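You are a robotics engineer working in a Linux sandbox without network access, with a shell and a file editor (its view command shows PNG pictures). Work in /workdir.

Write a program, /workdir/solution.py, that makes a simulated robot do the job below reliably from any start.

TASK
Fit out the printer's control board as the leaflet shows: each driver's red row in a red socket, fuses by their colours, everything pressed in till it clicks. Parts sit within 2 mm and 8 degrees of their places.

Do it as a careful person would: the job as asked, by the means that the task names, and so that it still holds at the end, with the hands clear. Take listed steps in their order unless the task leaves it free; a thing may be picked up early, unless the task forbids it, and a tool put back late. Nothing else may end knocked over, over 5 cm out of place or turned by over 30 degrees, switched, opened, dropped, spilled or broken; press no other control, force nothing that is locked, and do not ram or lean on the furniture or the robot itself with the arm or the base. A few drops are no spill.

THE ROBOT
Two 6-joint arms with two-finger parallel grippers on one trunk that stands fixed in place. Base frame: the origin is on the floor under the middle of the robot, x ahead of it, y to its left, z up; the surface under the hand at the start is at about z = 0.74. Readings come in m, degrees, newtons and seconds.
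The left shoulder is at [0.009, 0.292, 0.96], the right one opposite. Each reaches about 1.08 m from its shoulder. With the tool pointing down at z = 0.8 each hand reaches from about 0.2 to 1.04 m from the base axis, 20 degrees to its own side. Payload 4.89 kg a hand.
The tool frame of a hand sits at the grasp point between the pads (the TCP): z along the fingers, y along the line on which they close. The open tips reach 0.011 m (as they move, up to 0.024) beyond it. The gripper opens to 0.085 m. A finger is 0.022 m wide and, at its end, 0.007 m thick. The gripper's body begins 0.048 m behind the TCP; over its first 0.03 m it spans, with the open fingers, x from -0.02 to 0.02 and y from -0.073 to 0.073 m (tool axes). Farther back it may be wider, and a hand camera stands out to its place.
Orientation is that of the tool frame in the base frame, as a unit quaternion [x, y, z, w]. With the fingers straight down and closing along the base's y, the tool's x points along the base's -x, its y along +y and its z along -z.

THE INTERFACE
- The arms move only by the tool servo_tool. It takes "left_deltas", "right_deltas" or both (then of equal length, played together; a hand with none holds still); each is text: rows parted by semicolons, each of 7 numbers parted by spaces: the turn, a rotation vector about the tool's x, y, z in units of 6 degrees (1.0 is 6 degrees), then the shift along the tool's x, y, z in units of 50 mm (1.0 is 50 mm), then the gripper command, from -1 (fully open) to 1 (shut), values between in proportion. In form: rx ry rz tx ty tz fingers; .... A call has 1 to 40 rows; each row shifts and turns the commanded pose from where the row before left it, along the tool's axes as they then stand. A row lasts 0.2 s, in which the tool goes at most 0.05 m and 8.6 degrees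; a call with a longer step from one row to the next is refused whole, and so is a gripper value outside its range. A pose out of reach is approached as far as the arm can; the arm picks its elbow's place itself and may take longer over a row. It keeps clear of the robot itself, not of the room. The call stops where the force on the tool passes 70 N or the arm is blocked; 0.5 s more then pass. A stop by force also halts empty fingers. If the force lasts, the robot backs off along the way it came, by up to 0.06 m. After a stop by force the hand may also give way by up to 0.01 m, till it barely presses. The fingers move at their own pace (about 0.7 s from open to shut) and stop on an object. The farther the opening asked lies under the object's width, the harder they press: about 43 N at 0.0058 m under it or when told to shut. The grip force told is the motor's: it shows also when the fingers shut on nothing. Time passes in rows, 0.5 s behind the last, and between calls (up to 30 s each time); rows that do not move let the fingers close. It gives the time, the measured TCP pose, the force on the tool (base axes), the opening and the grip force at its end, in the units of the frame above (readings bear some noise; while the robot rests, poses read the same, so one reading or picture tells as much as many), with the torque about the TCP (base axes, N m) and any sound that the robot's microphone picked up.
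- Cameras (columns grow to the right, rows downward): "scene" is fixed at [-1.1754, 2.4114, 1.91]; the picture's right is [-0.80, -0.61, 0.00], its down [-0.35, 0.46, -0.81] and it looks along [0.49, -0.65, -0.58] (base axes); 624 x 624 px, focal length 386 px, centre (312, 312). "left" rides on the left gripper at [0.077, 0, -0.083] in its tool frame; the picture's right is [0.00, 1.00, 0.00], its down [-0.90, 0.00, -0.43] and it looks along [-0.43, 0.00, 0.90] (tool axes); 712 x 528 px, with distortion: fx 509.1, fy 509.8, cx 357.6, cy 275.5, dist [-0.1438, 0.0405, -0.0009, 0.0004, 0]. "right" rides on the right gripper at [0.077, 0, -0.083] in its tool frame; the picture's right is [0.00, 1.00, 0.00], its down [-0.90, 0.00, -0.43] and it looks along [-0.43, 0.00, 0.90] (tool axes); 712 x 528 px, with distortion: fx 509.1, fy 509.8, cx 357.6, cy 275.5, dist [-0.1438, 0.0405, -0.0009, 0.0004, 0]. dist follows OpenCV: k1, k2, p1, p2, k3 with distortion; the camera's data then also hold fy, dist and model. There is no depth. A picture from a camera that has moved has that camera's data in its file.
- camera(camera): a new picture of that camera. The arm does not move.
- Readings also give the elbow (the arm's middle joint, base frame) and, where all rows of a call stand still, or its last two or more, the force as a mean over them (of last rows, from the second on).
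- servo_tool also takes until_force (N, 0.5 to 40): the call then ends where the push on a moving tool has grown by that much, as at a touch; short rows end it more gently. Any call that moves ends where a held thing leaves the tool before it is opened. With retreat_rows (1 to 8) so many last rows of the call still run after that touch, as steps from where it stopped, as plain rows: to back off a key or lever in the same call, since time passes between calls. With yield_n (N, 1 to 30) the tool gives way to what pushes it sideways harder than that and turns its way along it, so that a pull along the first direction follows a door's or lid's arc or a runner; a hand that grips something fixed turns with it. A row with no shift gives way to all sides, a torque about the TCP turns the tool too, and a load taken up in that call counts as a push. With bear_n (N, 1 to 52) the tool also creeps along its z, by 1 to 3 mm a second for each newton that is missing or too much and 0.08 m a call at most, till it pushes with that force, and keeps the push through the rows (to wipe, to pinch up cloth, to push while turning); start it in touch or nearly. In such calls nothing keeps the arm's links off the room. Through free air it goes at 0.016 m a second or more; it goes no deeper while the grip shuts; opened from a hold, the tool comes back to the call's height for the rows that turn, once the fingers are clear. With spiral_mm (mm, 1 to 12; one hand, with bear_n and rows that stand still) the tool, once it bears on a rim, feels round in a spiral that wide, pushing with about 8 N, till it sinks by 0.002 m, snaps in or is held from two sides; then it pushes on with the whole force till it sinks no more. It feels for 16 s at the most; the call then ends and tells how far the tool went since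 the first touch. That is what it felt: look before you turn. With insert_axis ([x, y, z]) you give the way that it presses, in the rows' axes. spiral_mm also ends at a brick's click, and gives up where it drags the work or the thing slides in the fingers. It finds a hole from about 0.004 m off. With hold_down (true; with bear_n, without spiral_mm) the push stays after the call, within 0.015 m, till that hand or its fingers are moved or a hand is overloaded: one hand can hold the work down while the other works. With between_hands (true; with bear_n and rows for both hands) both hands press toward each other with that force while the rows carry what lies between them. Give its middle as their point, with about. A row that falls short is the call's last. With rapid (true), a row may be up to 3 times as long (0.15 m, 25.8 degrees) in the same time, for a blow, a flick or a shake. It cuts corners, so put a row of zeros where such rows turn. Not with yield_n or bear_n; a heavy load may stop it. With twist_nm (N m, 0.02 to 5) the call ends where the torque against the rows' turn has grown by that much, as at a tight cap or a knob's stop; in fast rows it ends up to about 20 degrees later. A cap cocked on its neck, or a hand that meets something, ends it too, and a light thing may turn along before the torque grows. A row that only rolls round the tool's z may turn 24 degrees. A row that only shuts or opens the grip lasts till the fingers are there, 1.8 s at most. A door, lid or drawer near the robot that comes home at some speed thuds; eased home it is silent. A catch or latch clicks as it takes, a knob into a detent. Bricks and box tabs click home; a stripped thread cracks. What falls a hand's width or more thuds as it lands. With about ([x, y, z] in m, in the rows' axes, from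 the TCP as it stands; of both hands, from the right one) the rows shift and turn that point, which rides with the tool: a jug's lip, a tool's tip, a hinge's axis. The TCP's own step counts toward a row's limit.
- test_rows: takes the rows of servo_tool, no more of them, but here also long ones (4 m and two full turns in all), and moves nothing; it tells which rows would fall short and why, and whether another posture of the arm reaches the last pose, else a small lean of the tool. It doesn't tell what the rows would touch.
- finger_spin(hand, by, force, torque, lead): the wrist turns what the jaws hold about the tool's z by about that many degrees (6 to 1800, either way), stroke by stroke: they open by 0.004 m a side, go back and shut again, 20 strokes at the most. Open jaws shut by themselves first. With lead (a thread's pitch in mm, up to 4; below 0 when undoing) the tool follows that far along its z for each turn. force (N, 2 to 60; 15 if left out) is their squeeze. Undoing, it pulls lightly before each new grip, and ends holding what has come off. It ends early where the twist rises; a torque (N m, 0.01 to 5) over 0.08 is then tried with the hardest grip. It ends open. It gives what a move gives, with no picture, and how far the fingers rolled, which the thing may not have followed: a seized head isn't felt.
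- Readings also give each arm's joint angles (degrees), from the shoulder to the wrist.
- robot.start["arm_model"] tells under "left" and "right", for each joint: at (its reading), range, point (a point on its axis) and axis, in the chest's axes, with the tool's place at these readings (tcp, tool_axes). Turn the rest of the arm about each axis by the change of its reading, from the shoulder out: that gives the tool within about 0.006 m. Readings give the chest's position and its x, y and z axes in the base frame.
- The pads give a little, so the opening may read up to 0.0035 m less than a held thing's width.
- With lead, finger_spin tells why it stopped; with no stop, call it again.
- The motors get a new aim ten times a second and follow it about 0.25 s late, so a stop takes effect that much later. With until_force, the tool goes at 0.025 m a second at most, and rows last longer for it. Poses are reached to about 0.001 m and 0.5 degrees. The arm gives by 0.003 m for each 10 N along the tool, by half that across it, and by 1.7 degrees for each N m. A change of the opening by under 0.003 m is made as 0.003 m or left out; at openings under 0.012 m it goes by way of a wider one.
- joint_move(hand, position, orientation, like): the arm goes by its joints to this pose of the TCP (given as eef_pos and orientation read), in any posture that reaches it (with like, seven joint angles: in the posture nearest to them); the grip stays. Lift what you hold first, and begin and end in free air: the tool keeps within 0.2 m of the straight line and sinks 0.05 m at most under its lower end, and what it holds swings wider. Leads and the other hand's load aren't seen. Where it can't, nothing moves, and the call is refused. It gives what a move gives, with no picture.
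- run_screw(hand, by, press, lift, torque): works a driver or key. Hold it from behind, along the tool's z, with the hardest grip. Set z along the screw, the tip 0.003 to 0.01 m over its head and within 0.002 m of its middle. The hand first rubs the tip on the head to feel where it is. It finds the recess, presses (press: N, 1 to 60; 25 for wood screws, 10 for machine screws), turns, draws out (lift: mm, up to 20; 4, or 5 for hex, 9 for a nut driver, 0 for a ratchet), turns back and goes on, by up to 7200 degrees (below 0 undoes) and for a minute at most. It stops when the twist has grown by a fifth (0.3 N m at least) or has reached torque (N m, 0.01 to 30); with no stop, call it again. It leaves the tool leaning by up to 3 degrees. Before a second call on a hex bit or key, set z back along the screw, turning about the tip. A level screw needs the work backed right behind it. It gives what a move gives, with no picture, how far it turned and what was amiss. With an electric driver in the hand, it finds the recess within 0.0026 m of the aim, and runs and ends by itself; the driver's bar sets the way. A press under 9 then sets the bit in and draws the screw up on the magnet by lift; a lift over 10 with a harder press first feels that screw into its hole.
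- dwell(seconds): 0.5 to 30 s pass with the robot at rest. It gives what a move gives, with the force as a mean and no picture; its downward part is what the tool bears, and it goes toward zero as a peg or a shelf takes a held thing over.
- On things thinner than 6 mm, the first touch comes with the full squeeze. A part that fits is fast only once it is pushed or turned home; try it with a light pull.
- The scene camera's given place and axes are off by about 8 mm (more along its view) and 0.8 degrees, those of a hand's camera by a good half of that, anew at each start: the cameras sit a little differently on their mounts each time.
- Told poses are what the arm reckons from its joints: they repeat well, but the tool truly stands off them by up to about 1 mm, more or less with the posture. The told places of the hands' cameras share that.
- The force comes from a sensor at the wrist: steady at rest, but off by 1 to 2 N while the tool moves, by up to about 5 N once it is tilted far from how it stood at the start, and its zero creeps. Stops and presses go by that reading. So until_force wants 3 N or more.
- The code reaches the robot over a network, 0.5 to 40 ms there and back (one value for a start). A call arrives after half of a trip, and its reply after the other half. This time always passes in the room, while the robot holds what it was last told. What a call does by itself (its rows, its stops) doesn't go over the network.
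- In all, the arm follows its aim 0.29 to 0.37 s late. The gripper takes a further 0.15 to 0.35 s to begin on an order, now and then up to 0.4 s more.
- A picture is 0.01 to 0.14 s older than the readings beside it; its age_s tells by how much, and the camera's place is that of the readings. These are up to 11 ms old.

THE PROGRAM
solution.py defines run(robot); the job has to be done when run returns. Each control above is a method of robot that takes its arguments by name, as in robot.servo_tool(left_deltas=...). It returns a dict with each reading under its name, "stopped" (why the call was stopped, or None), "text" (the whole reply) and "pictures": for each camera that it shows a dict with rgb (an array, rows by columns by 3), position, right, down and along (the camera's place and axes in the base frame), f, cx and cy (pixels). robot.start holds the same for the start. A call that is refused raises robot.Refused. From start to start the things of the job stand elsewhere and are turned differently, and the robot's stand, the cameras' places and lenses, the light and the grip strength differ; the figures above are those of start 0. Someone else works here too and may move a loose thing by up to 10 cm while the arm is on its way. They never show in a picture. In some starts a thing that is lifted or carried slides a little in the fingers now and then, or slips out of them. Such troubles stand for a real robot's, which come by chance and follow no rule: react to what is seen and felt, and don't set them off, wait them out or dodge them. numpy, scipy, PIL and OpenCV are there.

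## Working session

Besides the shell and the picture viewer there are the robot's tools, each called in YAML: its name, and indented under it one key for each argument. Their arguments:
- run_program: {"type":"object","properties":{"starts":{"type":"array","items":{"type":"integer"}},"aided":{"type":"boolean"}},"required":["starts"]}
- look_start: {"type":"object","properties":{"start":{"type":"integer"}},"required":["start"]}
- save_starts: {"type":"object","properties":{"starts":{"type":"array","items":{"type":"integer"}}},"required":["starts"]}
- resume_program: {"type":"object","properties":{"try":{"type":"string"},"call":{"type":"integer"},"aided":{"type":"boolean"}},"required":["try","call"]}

Start 0 reads:
time_s: 0.0
left_eef_pos: [0.555, 0.0762, 1.0462]
left_orientation: [0.001, 1.0, 0.0, 0.0]
left_force: [0.0, 0.0, 0.0]
left_wrist_torque: [0.0, 0.0, 0.0]
left_finger_gap: 0.0851
left_finger_force: 0.1
left_joint angles: [21.9, 14.2, 0.0, 88.1, 102.3, 89.9, 21.8]
left_elbow: [0.1538, 0.374, 1.3721]
right_eef_pos: [0.642, -0.4499, 1.008]
right_orientation: [0.001, 1.0, 0.0, 0.0]
right_force: [0.0, 0.0, 0.0]
right_wrist_torque: [0.0, 0.0, 0.0]
right_finger_gap: 0.0851
right_finger_force: 0.1
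right_joint angles: [-16.2, 13.0, 0.0, 95.5, 108.5, 90.0, -16.1]
right_elbow: [0.154, -0.4399, 1.3739]
chest position: [-0.0001, -0.0001, 0.9602]
chest axes: [[1.0, 0.0, 0.0], [0.0, 1.0, 0.0], [0.0, 0.0, 1.0]]
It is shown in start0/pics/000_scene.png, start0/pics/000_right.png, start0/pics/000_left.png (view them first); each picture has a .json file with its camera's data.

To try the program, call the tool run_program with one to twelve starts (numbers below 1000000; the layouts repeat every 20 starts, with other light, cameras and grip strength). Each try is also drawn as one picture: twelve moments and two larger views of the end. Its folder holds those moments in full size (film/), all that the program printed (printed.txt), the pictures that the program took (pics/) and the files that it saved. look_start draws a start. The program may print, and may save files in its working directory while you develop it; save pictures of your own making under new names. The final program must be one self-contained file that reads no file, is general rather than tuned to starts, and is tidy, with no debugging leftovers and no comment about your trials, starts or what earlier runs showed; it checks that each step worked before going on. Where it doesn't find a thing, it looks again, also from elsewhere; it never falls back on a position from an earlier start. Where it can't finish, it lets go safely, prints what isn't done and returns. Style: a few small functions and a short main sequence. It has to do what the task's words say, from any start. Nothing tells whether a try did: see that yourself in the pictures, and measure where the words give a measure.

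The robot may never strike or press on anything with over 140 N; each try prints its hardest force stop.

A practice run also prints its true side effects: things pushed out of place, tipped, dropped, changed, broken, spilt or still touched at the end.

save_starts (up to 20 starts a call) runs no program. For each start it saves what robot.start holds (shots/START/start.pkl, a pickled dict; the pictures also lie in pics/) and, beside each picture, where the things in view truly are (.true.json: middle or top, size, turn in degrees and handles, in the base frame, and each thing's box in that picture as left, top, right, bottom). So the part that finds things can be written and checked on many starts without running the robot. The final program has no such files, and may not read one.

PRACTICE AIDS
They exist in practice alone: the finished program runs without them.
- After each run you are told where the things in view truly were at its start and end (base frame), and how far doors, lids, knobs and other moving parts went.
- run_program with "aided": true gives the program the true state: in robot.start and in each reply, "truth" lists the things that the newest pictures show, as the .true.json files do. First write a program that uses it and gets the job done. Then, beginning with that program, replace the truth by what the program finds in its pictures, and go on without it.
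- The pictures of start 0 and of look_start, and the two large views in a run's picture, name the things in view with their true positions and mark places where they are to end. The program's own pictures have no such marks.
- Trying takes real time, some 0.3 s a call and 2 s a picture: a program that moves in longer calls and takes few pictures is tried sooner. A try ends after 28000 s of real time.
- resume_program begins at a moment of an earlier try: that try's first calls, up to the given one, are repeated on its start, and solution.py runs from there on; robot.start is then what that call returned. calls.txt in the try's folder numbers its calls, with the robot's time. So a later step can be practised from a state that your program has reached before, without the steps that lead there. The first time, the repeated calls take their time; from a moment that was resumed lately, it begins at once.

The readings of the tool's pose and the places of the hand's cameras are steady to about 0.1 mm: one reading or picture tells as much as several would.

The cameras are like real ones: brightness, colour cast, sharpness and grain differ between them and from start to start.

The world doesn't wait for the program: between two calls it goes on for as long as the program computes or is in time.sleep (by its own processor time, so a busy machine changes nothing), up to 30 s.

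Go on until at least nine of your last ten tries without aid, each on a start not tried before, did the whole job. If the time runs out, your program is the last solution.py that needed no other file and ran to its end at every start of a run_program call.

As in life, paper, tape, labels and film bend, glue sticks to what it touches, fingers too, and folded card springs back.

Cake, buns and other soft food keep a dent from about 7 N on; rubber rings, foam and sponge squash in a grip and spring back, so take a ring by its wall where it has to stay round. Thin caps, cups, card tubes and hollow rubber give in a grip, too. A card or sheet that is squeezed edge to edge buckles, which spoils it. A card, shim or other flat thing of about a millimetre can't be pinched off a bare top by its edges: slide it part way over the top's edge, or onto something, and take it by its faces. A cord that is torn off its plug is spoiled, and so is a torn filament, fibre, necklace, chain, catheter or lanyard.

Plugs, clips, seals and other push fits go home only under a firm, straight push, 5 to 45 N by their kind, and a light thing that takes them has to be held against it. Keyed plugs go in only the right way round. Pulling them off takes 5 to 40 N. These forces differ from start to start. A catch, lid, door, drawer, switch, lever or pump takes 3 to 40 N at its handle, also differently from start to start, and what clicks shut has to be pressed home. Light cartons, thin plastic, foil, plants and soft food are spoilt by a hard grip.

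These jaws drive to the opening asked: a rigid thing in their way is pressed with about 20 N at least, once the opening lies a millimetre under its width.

```bash
cd /workdir; ls -laR . | head -50; cat start0/pics/*.json; nproc; free -g; python3 -V
```

```text
.:
total 16
drwxr-xr-x  4 agent agent 4096 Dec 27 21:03 .
drwxr-xr-x 22 root  root  4096 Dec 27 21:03 ..
drwxr-xr-x  2 agent agent 4096 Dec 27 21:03 pics
drwxr-xr-x  3 agent agent 4096 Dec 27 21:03 start0

./pics:
total 8
drwxr-xr-x 2 agent agent 4096 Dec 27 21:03 .
drwxr-xr-x 4 agent agent 4096 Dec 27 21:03 ..

./start0:
total 12
drwxr-xr-x 3 agent agent 4096 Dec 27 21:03 .
drwxr-xr-x 4 agent agent 4096 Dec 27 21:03 ..
drwxr-xr-x 2 agent agent 4096 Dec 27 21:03 pics

./start0/pics:
total 1440
drwxr-xr-x 2 agent agent   4096 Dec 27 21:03 .
drwxr-xr-x 3 agent agent   4096 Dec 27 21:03 ..
-rw-r--r-- 1 agent agent    273 Jan  1  1970 000_left.json
-rw-r--r-- 1 agent agent 501040 Jan  1  1970 000_left.png
-rw-r--r-- 1 agent agent    276 Jan  1  1970 000_right.json
-rw-r--r-- 1 agent agent 420667 Jan  1  1970 000_right.png
-rw-r--r-- 1 agent agent    197 Jan  1  1970 000_scene.json
-rw-r--r-- 1 agent agent 527250 Jan  1  1970 000_scene.png
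{"position": [0.4781, 0.0763, 1.1296], "right": [0.0019, 1.0, -0.0013], "down": [0.903, -0.0012, 0.4296], "along": [0.4296, -0.002, -0.903], "f": 509.1, "cx": 357.6, "cy": 275.5, "fy": 509.8, "dist": [-0.1438, 0.0405, -0.0009, 0.0004, 0], "model": "radial", "age_s": 0.035}{"position": [0.565, -0.4492, 1.0909], "right": [0.0036, 1.0, -0.0002], "down": [0.9027, -0.0031, 0.4302], "along": [0.4302, -0.0017, -0.9027], "f": 509.1, "cx": 357.6, "cy": 275.5, "fy": 509.8, "dist": [-0.1438, 0.0405, -0.0009, 0.0004, 0], "model": "radial", "age_s": 0.044}{"position": [-1.1754, 2.4114, 1.91], "right": [-0.7962, -0.6051, 0.0], "down": [-0.351, 0.4619, -0.8146], "along": [0.4928, -0.6485, -0.5801], "f": 386.0, "cx": 312.0, "cy": 312.0, "age_s": 0.026}2
               total        used        free      shared  buff/cache   available
Mem:               3           0           3           0           0           3
Swap:              0           0           0
Python 3.13.15
```

View /workdir/start0/pics/000_scene.png

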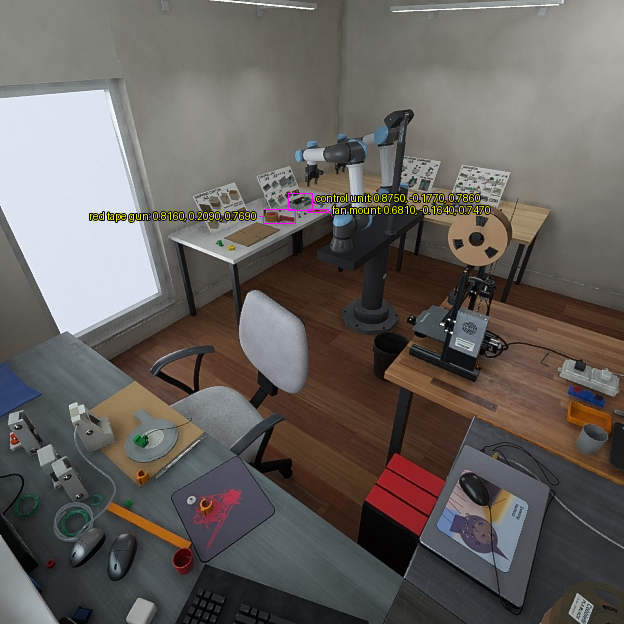

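View /workdir/start0/pics/000_right.png

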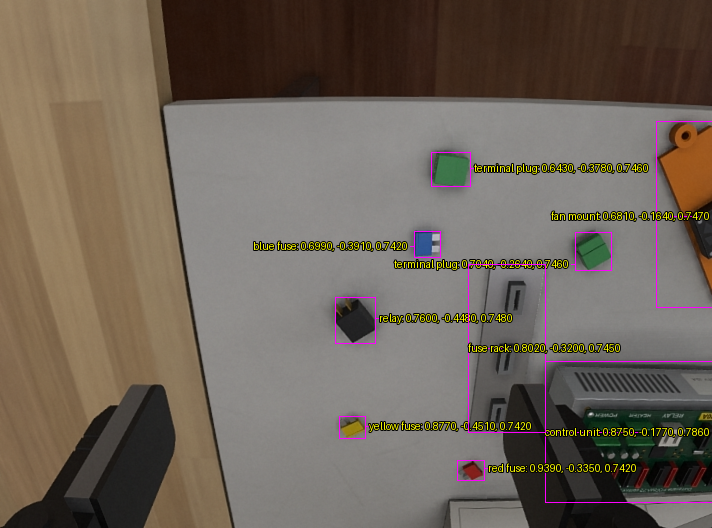

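View /workdir/start0/pics/000_left.png

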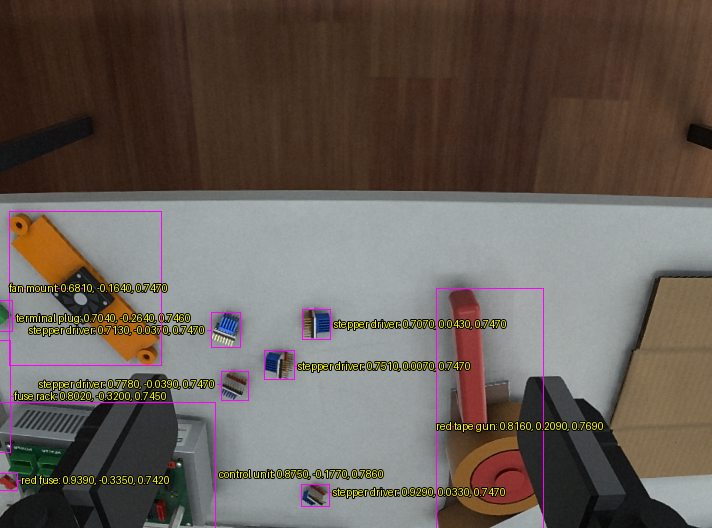

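save_starts:
  starts: [0,1,2,3,4,5,6,7,8,9,10,11,12,13,14,15,16,17,18,19]

```text
shots/0: start.pkl, pics/000_scene.true.json, pics/000_right.true.json, pics/000_left.true.json
shots/1: start.pkl, pics/000_scene.true.json, pics/000_right.true.json, pics/000_left.true.json
shots/2: start.pkl, pics/000_scene.true.json, pics/000_right.true.json, pics/000_left.true.json
shots/3: start.pkl, pics/000_scene.true.json, pics/000_right.true.json, pics/000_left.true.json
shots/4: start.pkl, pics/000_scene.true.json, pics/000_right.true.json, pics/000_left.true.json
shots/5: start.pkl, pics/000_scene.true.json, pics/000_right.true.json, pics/000_left.true.json
shots/6: start.pkl, pics/000_scene.true.json, pics/000_right.true.json, pics/000_left.true.json
shots/7: start.pkl, pics/000_scene.true.json, pics/000_right.true.json, pics/000_left.true.json
shots/8: start.pkl, pics/000_scene.true.json, pics/000_right.true.json, pics/000_left.true.json
shots/9: start.pkl, pics/000_scene.true.json, pics/000_right.true.json, pics/000_left.true.json
shots/10: start.pkl, pics/000_scene.true.json, pics/000_right.true.json, pics/000_left.true.json
shots/11: start.pkl, pics/000_scene.true.json, pics/000_right.true.json, pics/000_left.true.json
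shots/12: start.pkl, pics/000_scene.true.json, pics/000_right.true.json, pics/000_left.true.json
shots/13: start.pkl, pics/000_scene.true.json, pics/000_right.true.json, pics/000_left.true.json
shots/14: start.pkl, pics/000_scene.true.json, pics/000_right.true.json, pics/000_left.true.json
shots/15: start.pkl, pics/000_scene.true.json, pics/000_right.true.json, pics/000_left.true.json
shots/16: start.pkl, pics/000_scene.true.json, pics/000_right.true.json, pics/000_left.true.json
shots/17: start.pkl, pics/000_scene.true.json, pics/000_right.true.json, pics/000_left.true.json
shots/18: start.pkl, pics/000_scene.true.json, pics/000_right.true.json, pics/000_left.true.json
shots/19: start.pkl, pics/000_scene.true.json, pics/000_right.true.json, pics/000_left.true.json
```

```bash
cd /workdir; ls shots/0 shots/0/pics; cat shots/0/pics/000_right.true.json; echo; cat shots/0/pics/000_left.true.json; echo; cat shots/0/pics/000_scene.true.json; python3 -c "
import pickle
s=pickle.load(open('shots/0/start.pkl','rb'))
for k,v in s.items():
    if k=='pictures':
        for c,p in v.items(): print(c,{a:(b if a!='rgb' else b.shape) for a,b in p.items()})
    else: print(k,repr(v))
"; pip list 2>/dev/null
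```

```text
shots/0:
pics
start.pkl

shots/0/pics:
000_left.json
000_left.png
000_left.true.json
000_right.json
000_right.png
000_right.true.json
000_scene.json
000_scene.png
000_scene.true.json
{"time_s": 0.0, "things": [{"name": "control unit", "centre": [0.875, -0.177, 0.786], "size": [0.2, 0.11, 0.093], "yaw": -94.0, "tilt": 0, "foot_top_z": [0.74, 0.833], "box": [545, 361, 739, 502]}, {"name": "stepper driver", "centre": [0.713, -0.037, 0.747], "size": [0.015, 0.02, 0.023], "yaw": 156.0, "tilt": 102, "foot_top_z": [0.737, 0.757]}, {"name": "stepper driver", "centre": [0.707, 0.043, 0.747], "size": [0.015, 0.02, 0.023], "yaw": 89.0, "tilt": 102, "foot_top_z": [0.737, 0.757]}, {"name": "stepper driver", "centre": [0.778, -0.039, 0.747], "size": [0.015, 0.02, 0.023], "yaw": -31.0, "tilt": 102, "foot_top_z": [0.737, 0.757]}, {"name": "stepper driver", "centre": [0.929, 0.033, 0.747], "size": [0.015, 0.02, 0.023], "yaw": -46.0, "tilt": 102, "foot_top_z": [0.737, 0.757]}, {"name": "stepper driver", "centre": [0.751, 0.007, 0.747], "size": [0.015, 0.02, 0.023], "yaw": -98.0, "tilt": 102, "foot_top_z": [0.737, 0.757]}, {"name": "red fuse", "centre": [0.939, -0.335, 0.742], "size": [0.006, 0.019, 0.019], "yaw": -55.0, "tilt": 88, "foot_top_z": [0.739, 0.746], "box": [457, 460, 484, 480]}, {"name": "blue fuse", "centre": [0.699, -0.391, 0.742], "size": [0.006, 0.019, 0.019], "yaw": 91.0, "tilt": 88, "foot_top_z": [0.739, 0.746], "box": [414, 231, 440, 257]}, {"name": "yellow fuse", "centre": [0.877, -0.451, 0.742], "size": [0.006, 0.019, 0.019], "yaw": -150.0, "tilt": 88, "foot_top_z": [0.739, 0.746], "box": [339, 416, 365, 438]}, {"name": "relay", "centre": [0.76, -0.448, 0.748], "size": [0.022, 0.016, 0.032], "yaw": 125.0, "tilt": 90, "foot_top_z": [0.74, 0.756], "box": [335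, 297, 375, 343]}, {"name": "terminal plug", "centre": [0.704, -0.264, 0.746], "size": [0.02, 0.011, 0.022], "yaw": 123.0, "tilt": 90, "foot_top_z": [0.74, 0.751], "box": [575, 232, 611, 270]}, {"name": "terminal plug", "centre": [0.643, -0.378, 0.746], "size": [0.02, 0.011, 0.022], "yaw": -7.0, "tilt": 90, "foot_top_z": [0.74, 0.751], "box": [431, 152, 470, 186]}, {"name": "fan mount", "centre": [0.681, -0.164, 0.747], "size": [0.177, 0.044, 0.015], "yaw": 35.0, "tilt": 0, "foot_top_z": [0.74, 0.755], "box": [656, 121, 740, 307]}, {"name": "fuse rack", "centre": [0.802, -0.32, 0.745], "size": [0.044, 0.168, 0.011], "yaw": -90.0, "tilt": 0, "foot_top_z": [0.74, 0.751], "box": [468, 264, 545, 432]}, {"name": "red tape gun", "centre": [0.816, 0.209, 0.769], "size": [0.307, 0.125, 0.058], "yaw": 10.0, "tilt": 0, "foot_top_z": [0.74, 0.798], "handles": [[0.727, 0.176, 0.769]]}]}
{"time_s": 0.0, "things": [{"name": "control unit", "centre": [0.875, -0.177, 0.786], "size": [0.2, 0.11, 0.093], "yaw": -94.0, "tilt": 0, "foot_top_z": [0.74, 0.833], "box": [-4, 402, 215, 545]}, {"name": "stepper driver", "centre": [0.713, -0.037, 0.747], "size": [0.015, 0.02, 0.023], "yaw": 156.0, "tilt": 102, "foot_top_z": [0.737, 0.757], "box": [211, 312, 240, 347]}, {"name": "stepper driver", "centre": [0.707, 0.043, 0.747], "size": [0.015, 0.02, 0.023], "yaw": 89.0, "tilt": 102, "foot_top_z": [0.737, 0.757], "box": [302, 309, 330, 339]}, {"name": "stepper driver", "centre": [0.778, -0.039, 0.747], "size": [0.015, 0.02, 0.023], "yaw": -31.0, "tilt": 102, "foot_top_z": [0.737, 0.757], "box": [221, 371, 248, 400]}, {"name": "stepper driver", "centre": [0.929, 0.033, 0.747], "size": [0.015, 0.02, 0.023], "yaw": -46.0, "tilt": 102, "foot_top_z": [0.737, 0.757], "box": [301, 484, 329, 506]}, {"name":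 "stepper driver", "centre": [0.751, 0.007, 0.747], "size": [0.015, 0.02, 0.023], "yaw": -98.0, "tilt": 102, "foot_top_z": [0.737, 0.757], "box": [264, 350, 294, 379]}, {"name": "red fuse", "centre": [0.939, -0.335, 0.742], "size": [0.006, 0.019, 0.019], "yaw": -55.0, "tilt": 88, "foot_top_z": [0.739, 0.746], "box": [-2, 473, 17, 490]}, {"name": "blue fuse", "centre": [0.699, -0.391, 0.742], "size": [0.006, 0.019, 0.019], "yaw": 91.0, "tilt": 88, "foot_top_z": [0.739, 0.746]}, {"name": "yellow fuse", "centre": [0.877, -0.451, 0.742], "size": [0.006, 0.019, 0.019], "yaw": -150.0, "tilt": 88, "foot_top_z": [0.739, 0.746]}, {"name": "relay", "centre": [0.76, -0.448, 0.748], "size": [0.022, 0.016, 0.032], "yaw": 125.0, "tilt": 90, "foot_top_z": [0.74, 0.756]}, {"name": "terminal plug", "centre": [0.704, -0.264, 0.746], "size": [0.02, 0.011, 0.022], "yaw": 123.0, "tilt": 90, "foot_top_z": [0.74, 0.751], "box": [-23, 300, 12, 331]}, {"name": "terminal plug", "centre": [0.643, -0.378, 0.746], "size": [0.02, 0.011, 0.022], "yaw": -7.0, "tilt": 90, "foot_top_z": [0.74, 0.751]}, {"name": "fan mount", "centre": [0.681, -0.164, 0.747], "size": [0.177, 0.044, 0.015], "yaw": 35.0, "tilt": 0, "foot_top_z": [0.74, 0.755], "box": [9, 211, 161, 365]}, {"name": "fuse rack", "centre": [0.802, -0.32, 0.745], "size": [0.044, 0.168, 0.011], "yaw": -90.0, "tilt": 0, "foot_top_z": [0.74, 0.751], "box": [-23, 340, 10, 452]}, {"name": "red tape gun", "centre": [0.816, 0.209, 0.769], "size": [0.307, 0.125, 0.058], "yaw": 10.0, "tilt": 0, "foot_top_z": [0.74, 0.798], "handles": [[0.727, 0.176, 0.769]], "box": [436, 288, 543, 561]}]}
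{"time_s": 0.0, "things": [{"name": "control unit", "centre": [0.875, -0.177, 0.786], "size": [0.2, 0.11, 0.093], "yaw": -94.0, "tilt": 0, "foot_top_z": [0.74, 0.833], "box": [288, 193, 312, 210]}, {"name": "stepper driver", "centre": [0.713, -0.037, 0.747], "size": [0.015, 0.02, 0.023], "yaw": 156.0, "tilt": 102, "foot_top_z": [0.737, 0.757]}, {"name": "stepper driver", "centre": [0.707, 0.043, 0.747], "size": [0.015, 0.02, 0.023], "yaw": 89.0, "tilt": 102, "foot_top_z": [0.737, 0.757]}, {"name": "stepper driver", "centre": [0.778, -0.039, 0.747], "size": [0.015, 0.02, 0.023], "yaw": -31.0, "tilt": 102, "foot_top_z": [0.737, 0.757]}, {"name": "stepper driver", "centre": [0.929, 0.033, 0.747], "size": [0.015, 0.02, 0.023], "yaw": -46.0, "tilt": 102, "foot_top_z": [0.737, 0.757]}, {"name": "stepper driver", "centre": [0.751, 0.007, 0.747], "size": [0.015, 0.02, 0.023], "yaw": -98.0, "tilt": 102, "foot_top_z": [0.737, 0.757]}, {"name": "red fuse", "centre": [0.939, -0.335, 0.742], "size": [0.006, 0.019, 0.019], "yaw": -55.0, "tilt": 88, "foot_top_z": [0.739, 0.746]}, {"name": "blue fuse", "centre": [0.699, -0.391, 0.742], "size": [0.006, 0.019, 0.019], "yaw": 91.0, "tilt": 88, "foot_top_z": [0.739, 0.746]}, {"name": "yellow fuse", "centre": [0.877, -0.451, 0.742], "size": [0.006, 0.019, 0.019], "yaw": -150.0, "tilt": 88, "foot_top_z": [0.739, 0.746]}, {"name": "relay", "centre": [0.76, -0.448, 0.748], "size": [0.022, 0.016, 0.032], "yaw": 125.0, "tilt": 90, "foot_top_z": [0.74, 0.756]}, {"name": "terminal plug", "centre": [0.704, -0.264, 0.746], "size": [0.02, 0.011, 0.022], "yaw": 123.0, "tilt": 90, "foot_top_z": [0.74, 0.751]}, {"name": "terminal plug", "centre": [0.643, -0.378, 0.746], "size": [0.02, 0.011, 0.022], "yaw": -7.0, "tilt": 90, "foot_top_z": [0.74, 0.751]},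 {"name": "fan mount", "centre": [0.681, -0.164, 0.747], "size": [0.177, 0.044, 0.015], "yaw": 35.0, "tilt": 0, "foot_top_z": [0.74, 0.755], "box": [307, 209, 328, 212]}, {"name": "fuse rack", "centre": [0.802, -0.32, 0.745], "size": [0.044, 0.168, 0.011], "yaw": -90.0, "tilt": 0, "foot_top_z": [0.74, 0.751]}, {"name": "red tape gun", "centre": [0.816, 0.209, 0.769], "size": [0.307, 0.125, 0.058], "yaw": 10.0, "tilt": 0, "foot_top_z": [0.74, 0.798], "handles": [[0.727, 0.176, 0.769]], "box": [263, 209, 295, 223]}]}stopped None
text 'time_s: 0.0\nleft_eef_pos: [0.555, 0.0762, 1.0462]\nleft_orientation: [0.001, 1.0, 0.0, 0.0]\nleft_force: [0.0, 0.0, 0.0]\nleft_wrist_torque: [0.0, 0.0, 0.0]\nleft_finger_gap: 0.0851\nleft_finger_force: 0.1\nleft_joint angles: [21.9, 14.2, 0.0, 88.1, 102.3, 89.9, 21.8]\nleft_elbow: [0.1538, 0.374, 1.3721]\nright_eef_pos: [0.642, -0.4499, 1.008]\nright_orientation: [0.001, 1.0, 0.0, 0.0]\nright_force: [0.0, 0.0, 0.0]\nright_wrist_torque: [0.0, 0.0, 0.0]\nright_finger_gap: 0.0851\nright_finger_force: 0.1\nright_joint angles: [-16.2, 13.0, 0.0, 95.5, 108.5, 90.0, -16.1]\nright_elbow: [0.154, -0.4399, 1.3739]\nchest position: [-0.0001, -0.0001, 0.9602]\nchest axes: [[1.0, 0.0, 0.0], [0.0, 1.0, 0.0], [0.0, 0.0, 1.0]]'
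time_s 0.0
left_eef_pos [0.555, 0.0762, 1.0462]
left_orientation [0.001, 1.0, 0.0, 0.0]
left_force [0.0, 0.0, 0.0]
left_wrist_torque [0.0, 0.0, 0.0]
left_finger_gap 0.0851
left_finger_force 0.1
left_joint angles [21.9, 14.2, 0.0, 88.1, 102.3, 89.9, 21.8]
left_elbow [0.1538, 0.374, 1.3721]
right_eef_pos [0.642, -0.4499, 1.008]
right_orientation [0.001, 1.0, 0.0, 0.0]
right_force [0.0, 0.0, 0.0]
right_wrist_torque [0.0, 0.0, 0.0]
right_finger_gap 0.0851
right_finger_force 0.1
right_joint angles [-16.2, 13.0, 0.0, 95.5, 108.5, 90.0, -16.1]
right_elbow [0.154, -0.4399, 1.3739]
chest position [-0.0001, -0.0001, 0.9602]
chest axes [[1.0, 0.0, 0.0], [0.0, 1.0, 0.0], [0.0, 0.0, 1.0]]
scene {'position': array([-1.1754,  2.4114,  1.91  ]), 'right': array([-0.7962, -0.6051,  0.    ]), 'down': array([-0.351 ,  0.4619, -0.8146]), 'along': array([ 0.4928, -0.6485, -0.5801]), 'f': 386.0, 'cx': 312.0, 'cy': 312.0, 'age_s': 0.026, 'rgb': (624, 624, 3)}
right {'position': array([ 0.565 , -0.4492,  1.0909]), 'right': array([ 3.6e-03,  1.0e+00, -2.0e-04]), 'down': array([ 0.9027, -0.0031,  0.4302]), 'along': array([ 0.4302, -0.0017, -0.9027]), 'f': 509.1, 'cx': 357.6, 'cy': 275.5, 'fy': 509.8, 'dist': array([-0.1438,  0.0405, -0.0009,  0.0004,  0.    ]), 'model': 'radial', 'age_s': 0.044, 'rgb': (528, 712, 3)}
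left {'position': array([0.4781, 0.0763, 1.1296]), 'right': array([ 0.0019,  1.    , -0.0013]), 'down': array([ 0.903 , -0.0012,  0.4296]), 'along': array([ 0.4296, -0.002 , -0.903 ]), 'f': 509.1, 'cx': 357.6, 'cy': 275.5, 'fy': 509.8, 'dist': array([-0.1438,  0.0405, -0.0009,  0.0004,  0.    ]), 'model': 'radial', 'age_s': 0.035, 'rgb': (528, 712, 3)}
arm_model {'left': {'at': [21.91, 14.24, 0.0, 88.07, 102.32, 89.95, 21.85], 'range': [[-170.0, 170.0], [-95.0, 112.0], [0.0, 0.0], [2.0, 164.0], [-66.0, 273.0], [-170.0, 170.0], [-175.0, 175.0]], 'point': [[0.06, 0.42, 0.0], [0.0085, 0.292, 0.0], [0.0085, 0.292, 0.0], [0.1544, 0.3745, 0.4119], [0.5097, 0.2315, 0.3283], [0.4623, 0.1137, 0.3283], [0.5551, 0.0763, 0.2283]], 'axis': [[0.0, 0.0, -1.0], [0.3732, 0.9277, 0.0], [0.0, 0.0, 0.0], [0.3732, 0.9277, 0.0], [-0.3732, -0.9277, 0.0], [0.9277, -0.3732, 0.0], [0.0004, 0.0009, 1.0]], 'slides': [False, False, False, False, False, False, False], 'tcp': [0.555, 0.0762, 0.0863], 'tool_axes': [[-1.0, 0.0011, 0.0004], [0.0011, 1.0, -0.0009], [-0.0004, -0.0009, -1.0]]}, 'right': {'at': [-16.23, 12.97, 0.0, 95.53, 108.52, 90.0, -16.09], 'range': [[-170.0, 170.0], [-95.0, 112.0], [0.0, 0.0], [2.0, 164.0], [-66.0, 273.0], [-170.0, 170.0], [-175.0, 175.0]], 'point': [[0.06, -0.42, 0.0], [0.0986, -0.2875, 0.0], [0.0986, -0.2875, 0.0], [0.1535, -0.4399, 0.4142], [0.5104, -0.5439, 0.2898], [0.5459, -0.4219, 0.2898], [0.642, -0.4499, 0.1898]], 'axis': [[0.0, 0.0, 1.0], [0.2796, 0.9601, 0.0], [0.0, 0.0, 0.0], [0.2796, 0.9601, 0.0], [-0.2796, -0.9601, 0.0], [-0.9601, 0.2796, -0.0003], [0.0003, 0.0, -1.0]], 'slides': [False, False, False, False, False, False, False], 'tcp': [0.642, -0.4499, 0.0478], 'tool_axes': [[-1.0, 0.0026, -0.0003], [0.0026, 1.0, 0.0], [0.0003, 0.0, -1.0]]}}
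```

```bash
cd /workdir; cat > /tmp/summ.py <<'E'
import json,pickle,glob
import numpy as np
for s in range(20):
    st=pickle.load(open(f'shots/{s}/start.pkl','rb'))
    seen={}
    print('==',s,st['left_eef_pos'],st['right_eef_pos'],st['left_orientation'],st['right_orientation'],st['chest position'])
    for c in ['scene','left','right']:
        for t in json.load(open(f'shots/{s}/pics/000_{c}.true.json'))['things']:
            seen[(t['name'],tuple(t['centre']))]=t
    for t in seen.values():
        print('   ',t['name'],t['centre'],t['size'],t['yaw'],t['tilt'])
E
python3 /tmp/summ.py | head -170; python3 -c "
import cv2,scipy,numpy,PIL;print(cv2.__version__,scipy.__version__,numpy.__version__,PIL.__version__)"; python3 -c "import matplotlib"; python3 -c "import mujoco"; python3 -c "import torch"; python3 -c "import sklearn"; which gcc g++
```

```text
== 0 [0.555, 0.0762, 1.0462] [0.642, -0.4499, 1.008] [0.001, 1.0, 0.0, 0.0] [0.001, 1.0, 0.0, 0.0] [-0.0001, -0.0001, 0.9602]
    control unit [0.875, -0.177, 0.786] [0.2, 0.11, 0.093] -94.0 0
    stepper driver [0.713, -0.037, 0.747] [0.015, 0.02, 0.023] 156.0 102
    stepper driver [0.707, 0.043, 0.747] [0.015, 0.02, 0.023] 89.0 102
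    stepper driver [0.778, -0.039, 0.747] [0.015, 0.02, 0.023] -31.0 102
    stepper driver [0.929, 0.033, 0.747] [0.015, 0.02, 0.023] -46.0 102
    stepper driver [0.751, 0.007, 0.747] [0.015, 0.02, 0.023] -98.0 102
    red fuse [0.939, -0.335, 0.742] [0.006, 0.019, 0.019] -55.0 88
    blue fuse [0.699, -0.391, 0.742] [0.006, 0.019, 0.019] 91.0 88
    yellow fuse [0.877, -0.451, 0.742] [0.006, 0.019, 0.019] -150.0 88
    relay [0.76, -0.448, 0.748] [0.022, 0.016, 0.032] 125.0 90
    terminal plug [0.704, -0.264, 0.746] [0.02, 0.011, 0.022] 123.0 90
    terminal plug [0.643, -0.378, 0.746] [0.02, 0.011, 0.022] -7.0 90
    fan mount [0.681, -0.164, 0.747] [0.177, 0.044, 0.015] 35.0 0
    fuse rack [0.802, -0.32, 0.745] [0.044, 0.168, 0.011] -90.0 0
    red tape gun [0.816, 0.209, 0.769] [0.307, 0.125, 0.058] 10.0 0
== 1 [0.5537, 0.0868, 1.0945] [0.5611, -0.3986, 1.106] [0.0, 1.0, 0.0, 0.0] [0.0, 1.0, -0.001, 0.0] [-0.0, -0.0001, 0.96]
    control unit [0.904, -0.174, 0.786] [0.2, 0.11, 0.093] 96.0 0
    stepper driver [0.907, -0.023, 0.747] [0.015, 0.02, 0.023] 87.0 102
    stepper driver [0.72, 0.062, 0.751] [0.015, 0.02, 0.023] 81.0 0
    stepper driver [0.852, 0.003, 0.751] [0.015, 0.02, 0.023] -93.0 0
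    stepper driver [0.946, 0.026, 0.747] [0.015, 0.02, 0.023] 141.0 102
    stepper driver [0.971, -0.04, 0.747] [0.015, 0.02, 0.023] -21.0 102
    red fuse [0.927, -0.402, 0.742] [0.006, 0.019, 0.019] 27.0 88
    blue fuse [0.706, -0.165, 0.742] [0.006, 0.019, 0.019] -59.0 88
    yellow fuse [0.818, -0.417, 0.742] [0.006, 0.019, 0.019] -128.0 88
    relay [0.687, -0.334, 0.748] [0.022, 0.016, 0.032] 160.0 90
    terminal plug [0.722, -0.236, 0.746] [0.02, 0.011, 0.022] -165.0 90
    terminal plug [0.757, -0.373, 0.746] [0.02, 0.011, 0.022] 158.0 90
    fan mount [0.765, -0.115, 0.747] [0.177, 0.044, 0.015] -86.0 0
== 2 [0.4744, -0.0082, 1.1039] [0.5238, -0.5155, 1.0408] [0.0, 1.0, 0.0, 0.001] [0.0, 1.0, 0.0, 0.001] [0.0001, -0.0, 0.96]
    control unit [0.832, -0.26, 0.786] [0.2, 0.11, 0.093] -90.0 0
    stepper driver [0.733, -0.242, 0.747] [0.015, 0.02, 0.023] 122.0 102
    stepper driver [0.67, -0.104, 0.747] [0.015, 0.02, 0.023] 142.0 102
    stepper driver [0.737, -0.165, 0.747] [0.015, 0.02, 0.023] 76.0 102
    stepper driver [0.707, -0.023, 0.751] [0.015, 0.02, 0.023] -27.0 0
    stepper driver [0.918, -0.125, 0.747] [0.015, 0.02, 0.023] -161.0 102
    red fuse [0.845, -0.526, 0.742] [0.006, 0.019, 0.019] -109.0 88
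    blue fuse [0.694, -0.37, 0.742] [0.006, 0.019, 0.019] -70.0 88
    yellow fuse [0.759, -0.491, 0.742] [0.006, 0.019, 0.019] 128.0 88
    relay [0.934, -0.22, 0.748] [0.022, 0.016, 0.032] 20.0 90
    terminal plug [0.94, -0.361, 0.746] [0.02, 0.011, 0.022] -29.0 90
    terminal plug [0.778, -0.613, 0.746] [0.02, 0.011, 0.022] -130.0 90
    fan mount [0.67, -0.24, 0.747] [0.177, 0.044, 0.015] -83.0 0
    fuse rack [0.802, -0.42, 0.745] [0.044, 0.168, 0.011] -90.0 0
== 3 [0.5518, 0.0974, 1.0029] [0.6006, -0.5123, 1.0525] [0.0, 1.0, 0.0, 0.0] [0.0, 1.0, 0.0, 0.001] [0.0002, -0.0001, 0.9599]
    control unit [0.836, -0.156, 0.786] [0.2, 0.11, 0.093] -81.0 0
    stepper driver [0.736, 0.0, 0.747] [0.015, 0.02, 0.023] 63.0 102
    stepper driver [0.657, 0.013, 0.747] [0.015, 0.02, 0.023] -158.0 102
    stepper driver [0.926, 0.012, 0.747] [0.015, 0.02, 0.023] 93.0 102
    stepper driver [0.729, 0.047, 0.747] [0.015, 0.02, 0.023] -67.0 102
    stepper driver [0.793, -0.002, 0.751] [0.015, 0.02, 0.023] 83.0 0
    red fuse [0.903, -0.345, 0.742] [0.006, 0.019, 0.019] 77.0 88
    blue fuse [0.725, -0.384, 0.742] [0.006, 0.019, 0.019] -133.0 88
    yellow fuse [0.894, -0.43, 0.742] [0.006, 0.019, 0.019] 131.0 88
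    relay [0.686, -0.475, 0.748] [0.022, 0.016, 0.032] -178.0 90
    terminal plug [0.77, -0.491, 0.746] [0.02, 0.011, 0.022] -164.0 90
    fan mount [0.655, -0.134, 0.747] [0.177, 0.044, 0.015] -101.0 0
    red tape gun [0.816, 0.209, 0.769] [0.307, 0.125, 0.058] 10.0 0
    fuse rack [0.802, -0.32, 0.745] [0.044, 0.168, 0.011] -90.0 0
4.12.0 1.16.1 2.3.5 12.3.0Traceback (most recent call last):
  File "/tmp/summ.py", line 11, in <module>
    print('   ',t['name'],t['centre'],t['size'],t['yaw'],t['tilt'])
                                      ~^^^^^^^^
KeyError: 'size'
Traceback (most recent call last):
  File "<string>", line 1, in <module>
    import matplotlib
ModuleNotFoundError: No module named 'matplotlib'
Traceback (most recent call last):
  File "<string>", line 1, in <module>
    import torch
ModuleNotFoundError: No module named 'torch'
Traceback (most recent call last):
  File "<string>", line 1, in <module>
    import sklearn
ModuleNotFoundError: No module named 'sklearn'
which: no gcc in (/usr/local/sbin:/usr/local/bin:/usr/sbin:/usr/bin:/sbin:/bin)
which: no g++ in (/usr/local/sbin:/usr/local/bin:/usr/sbin:/usr/bin:/sbin:/bin)
```

```bash
cd /workdir; mkdir -p v; python3 -c "
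from PIL import Image
for k in range(0,20,5):
    W=Image.new('RGB',(712*2*2//2*1+0,528*5//1),0) if 0 else Image.new('RGB',(1424,528*5))
    for i in range(5):
        for j,c in enumerate(['right','left']):
            W.paste(Image.open(f'shots/{k+i}/pics/000_{c}.png').convert('RGB'),(712*j,528*i))
    W.resize((1068,1980),Image.LANCZOS).save(f'v/s{k}.png')
"
```

```text
(no output)
```

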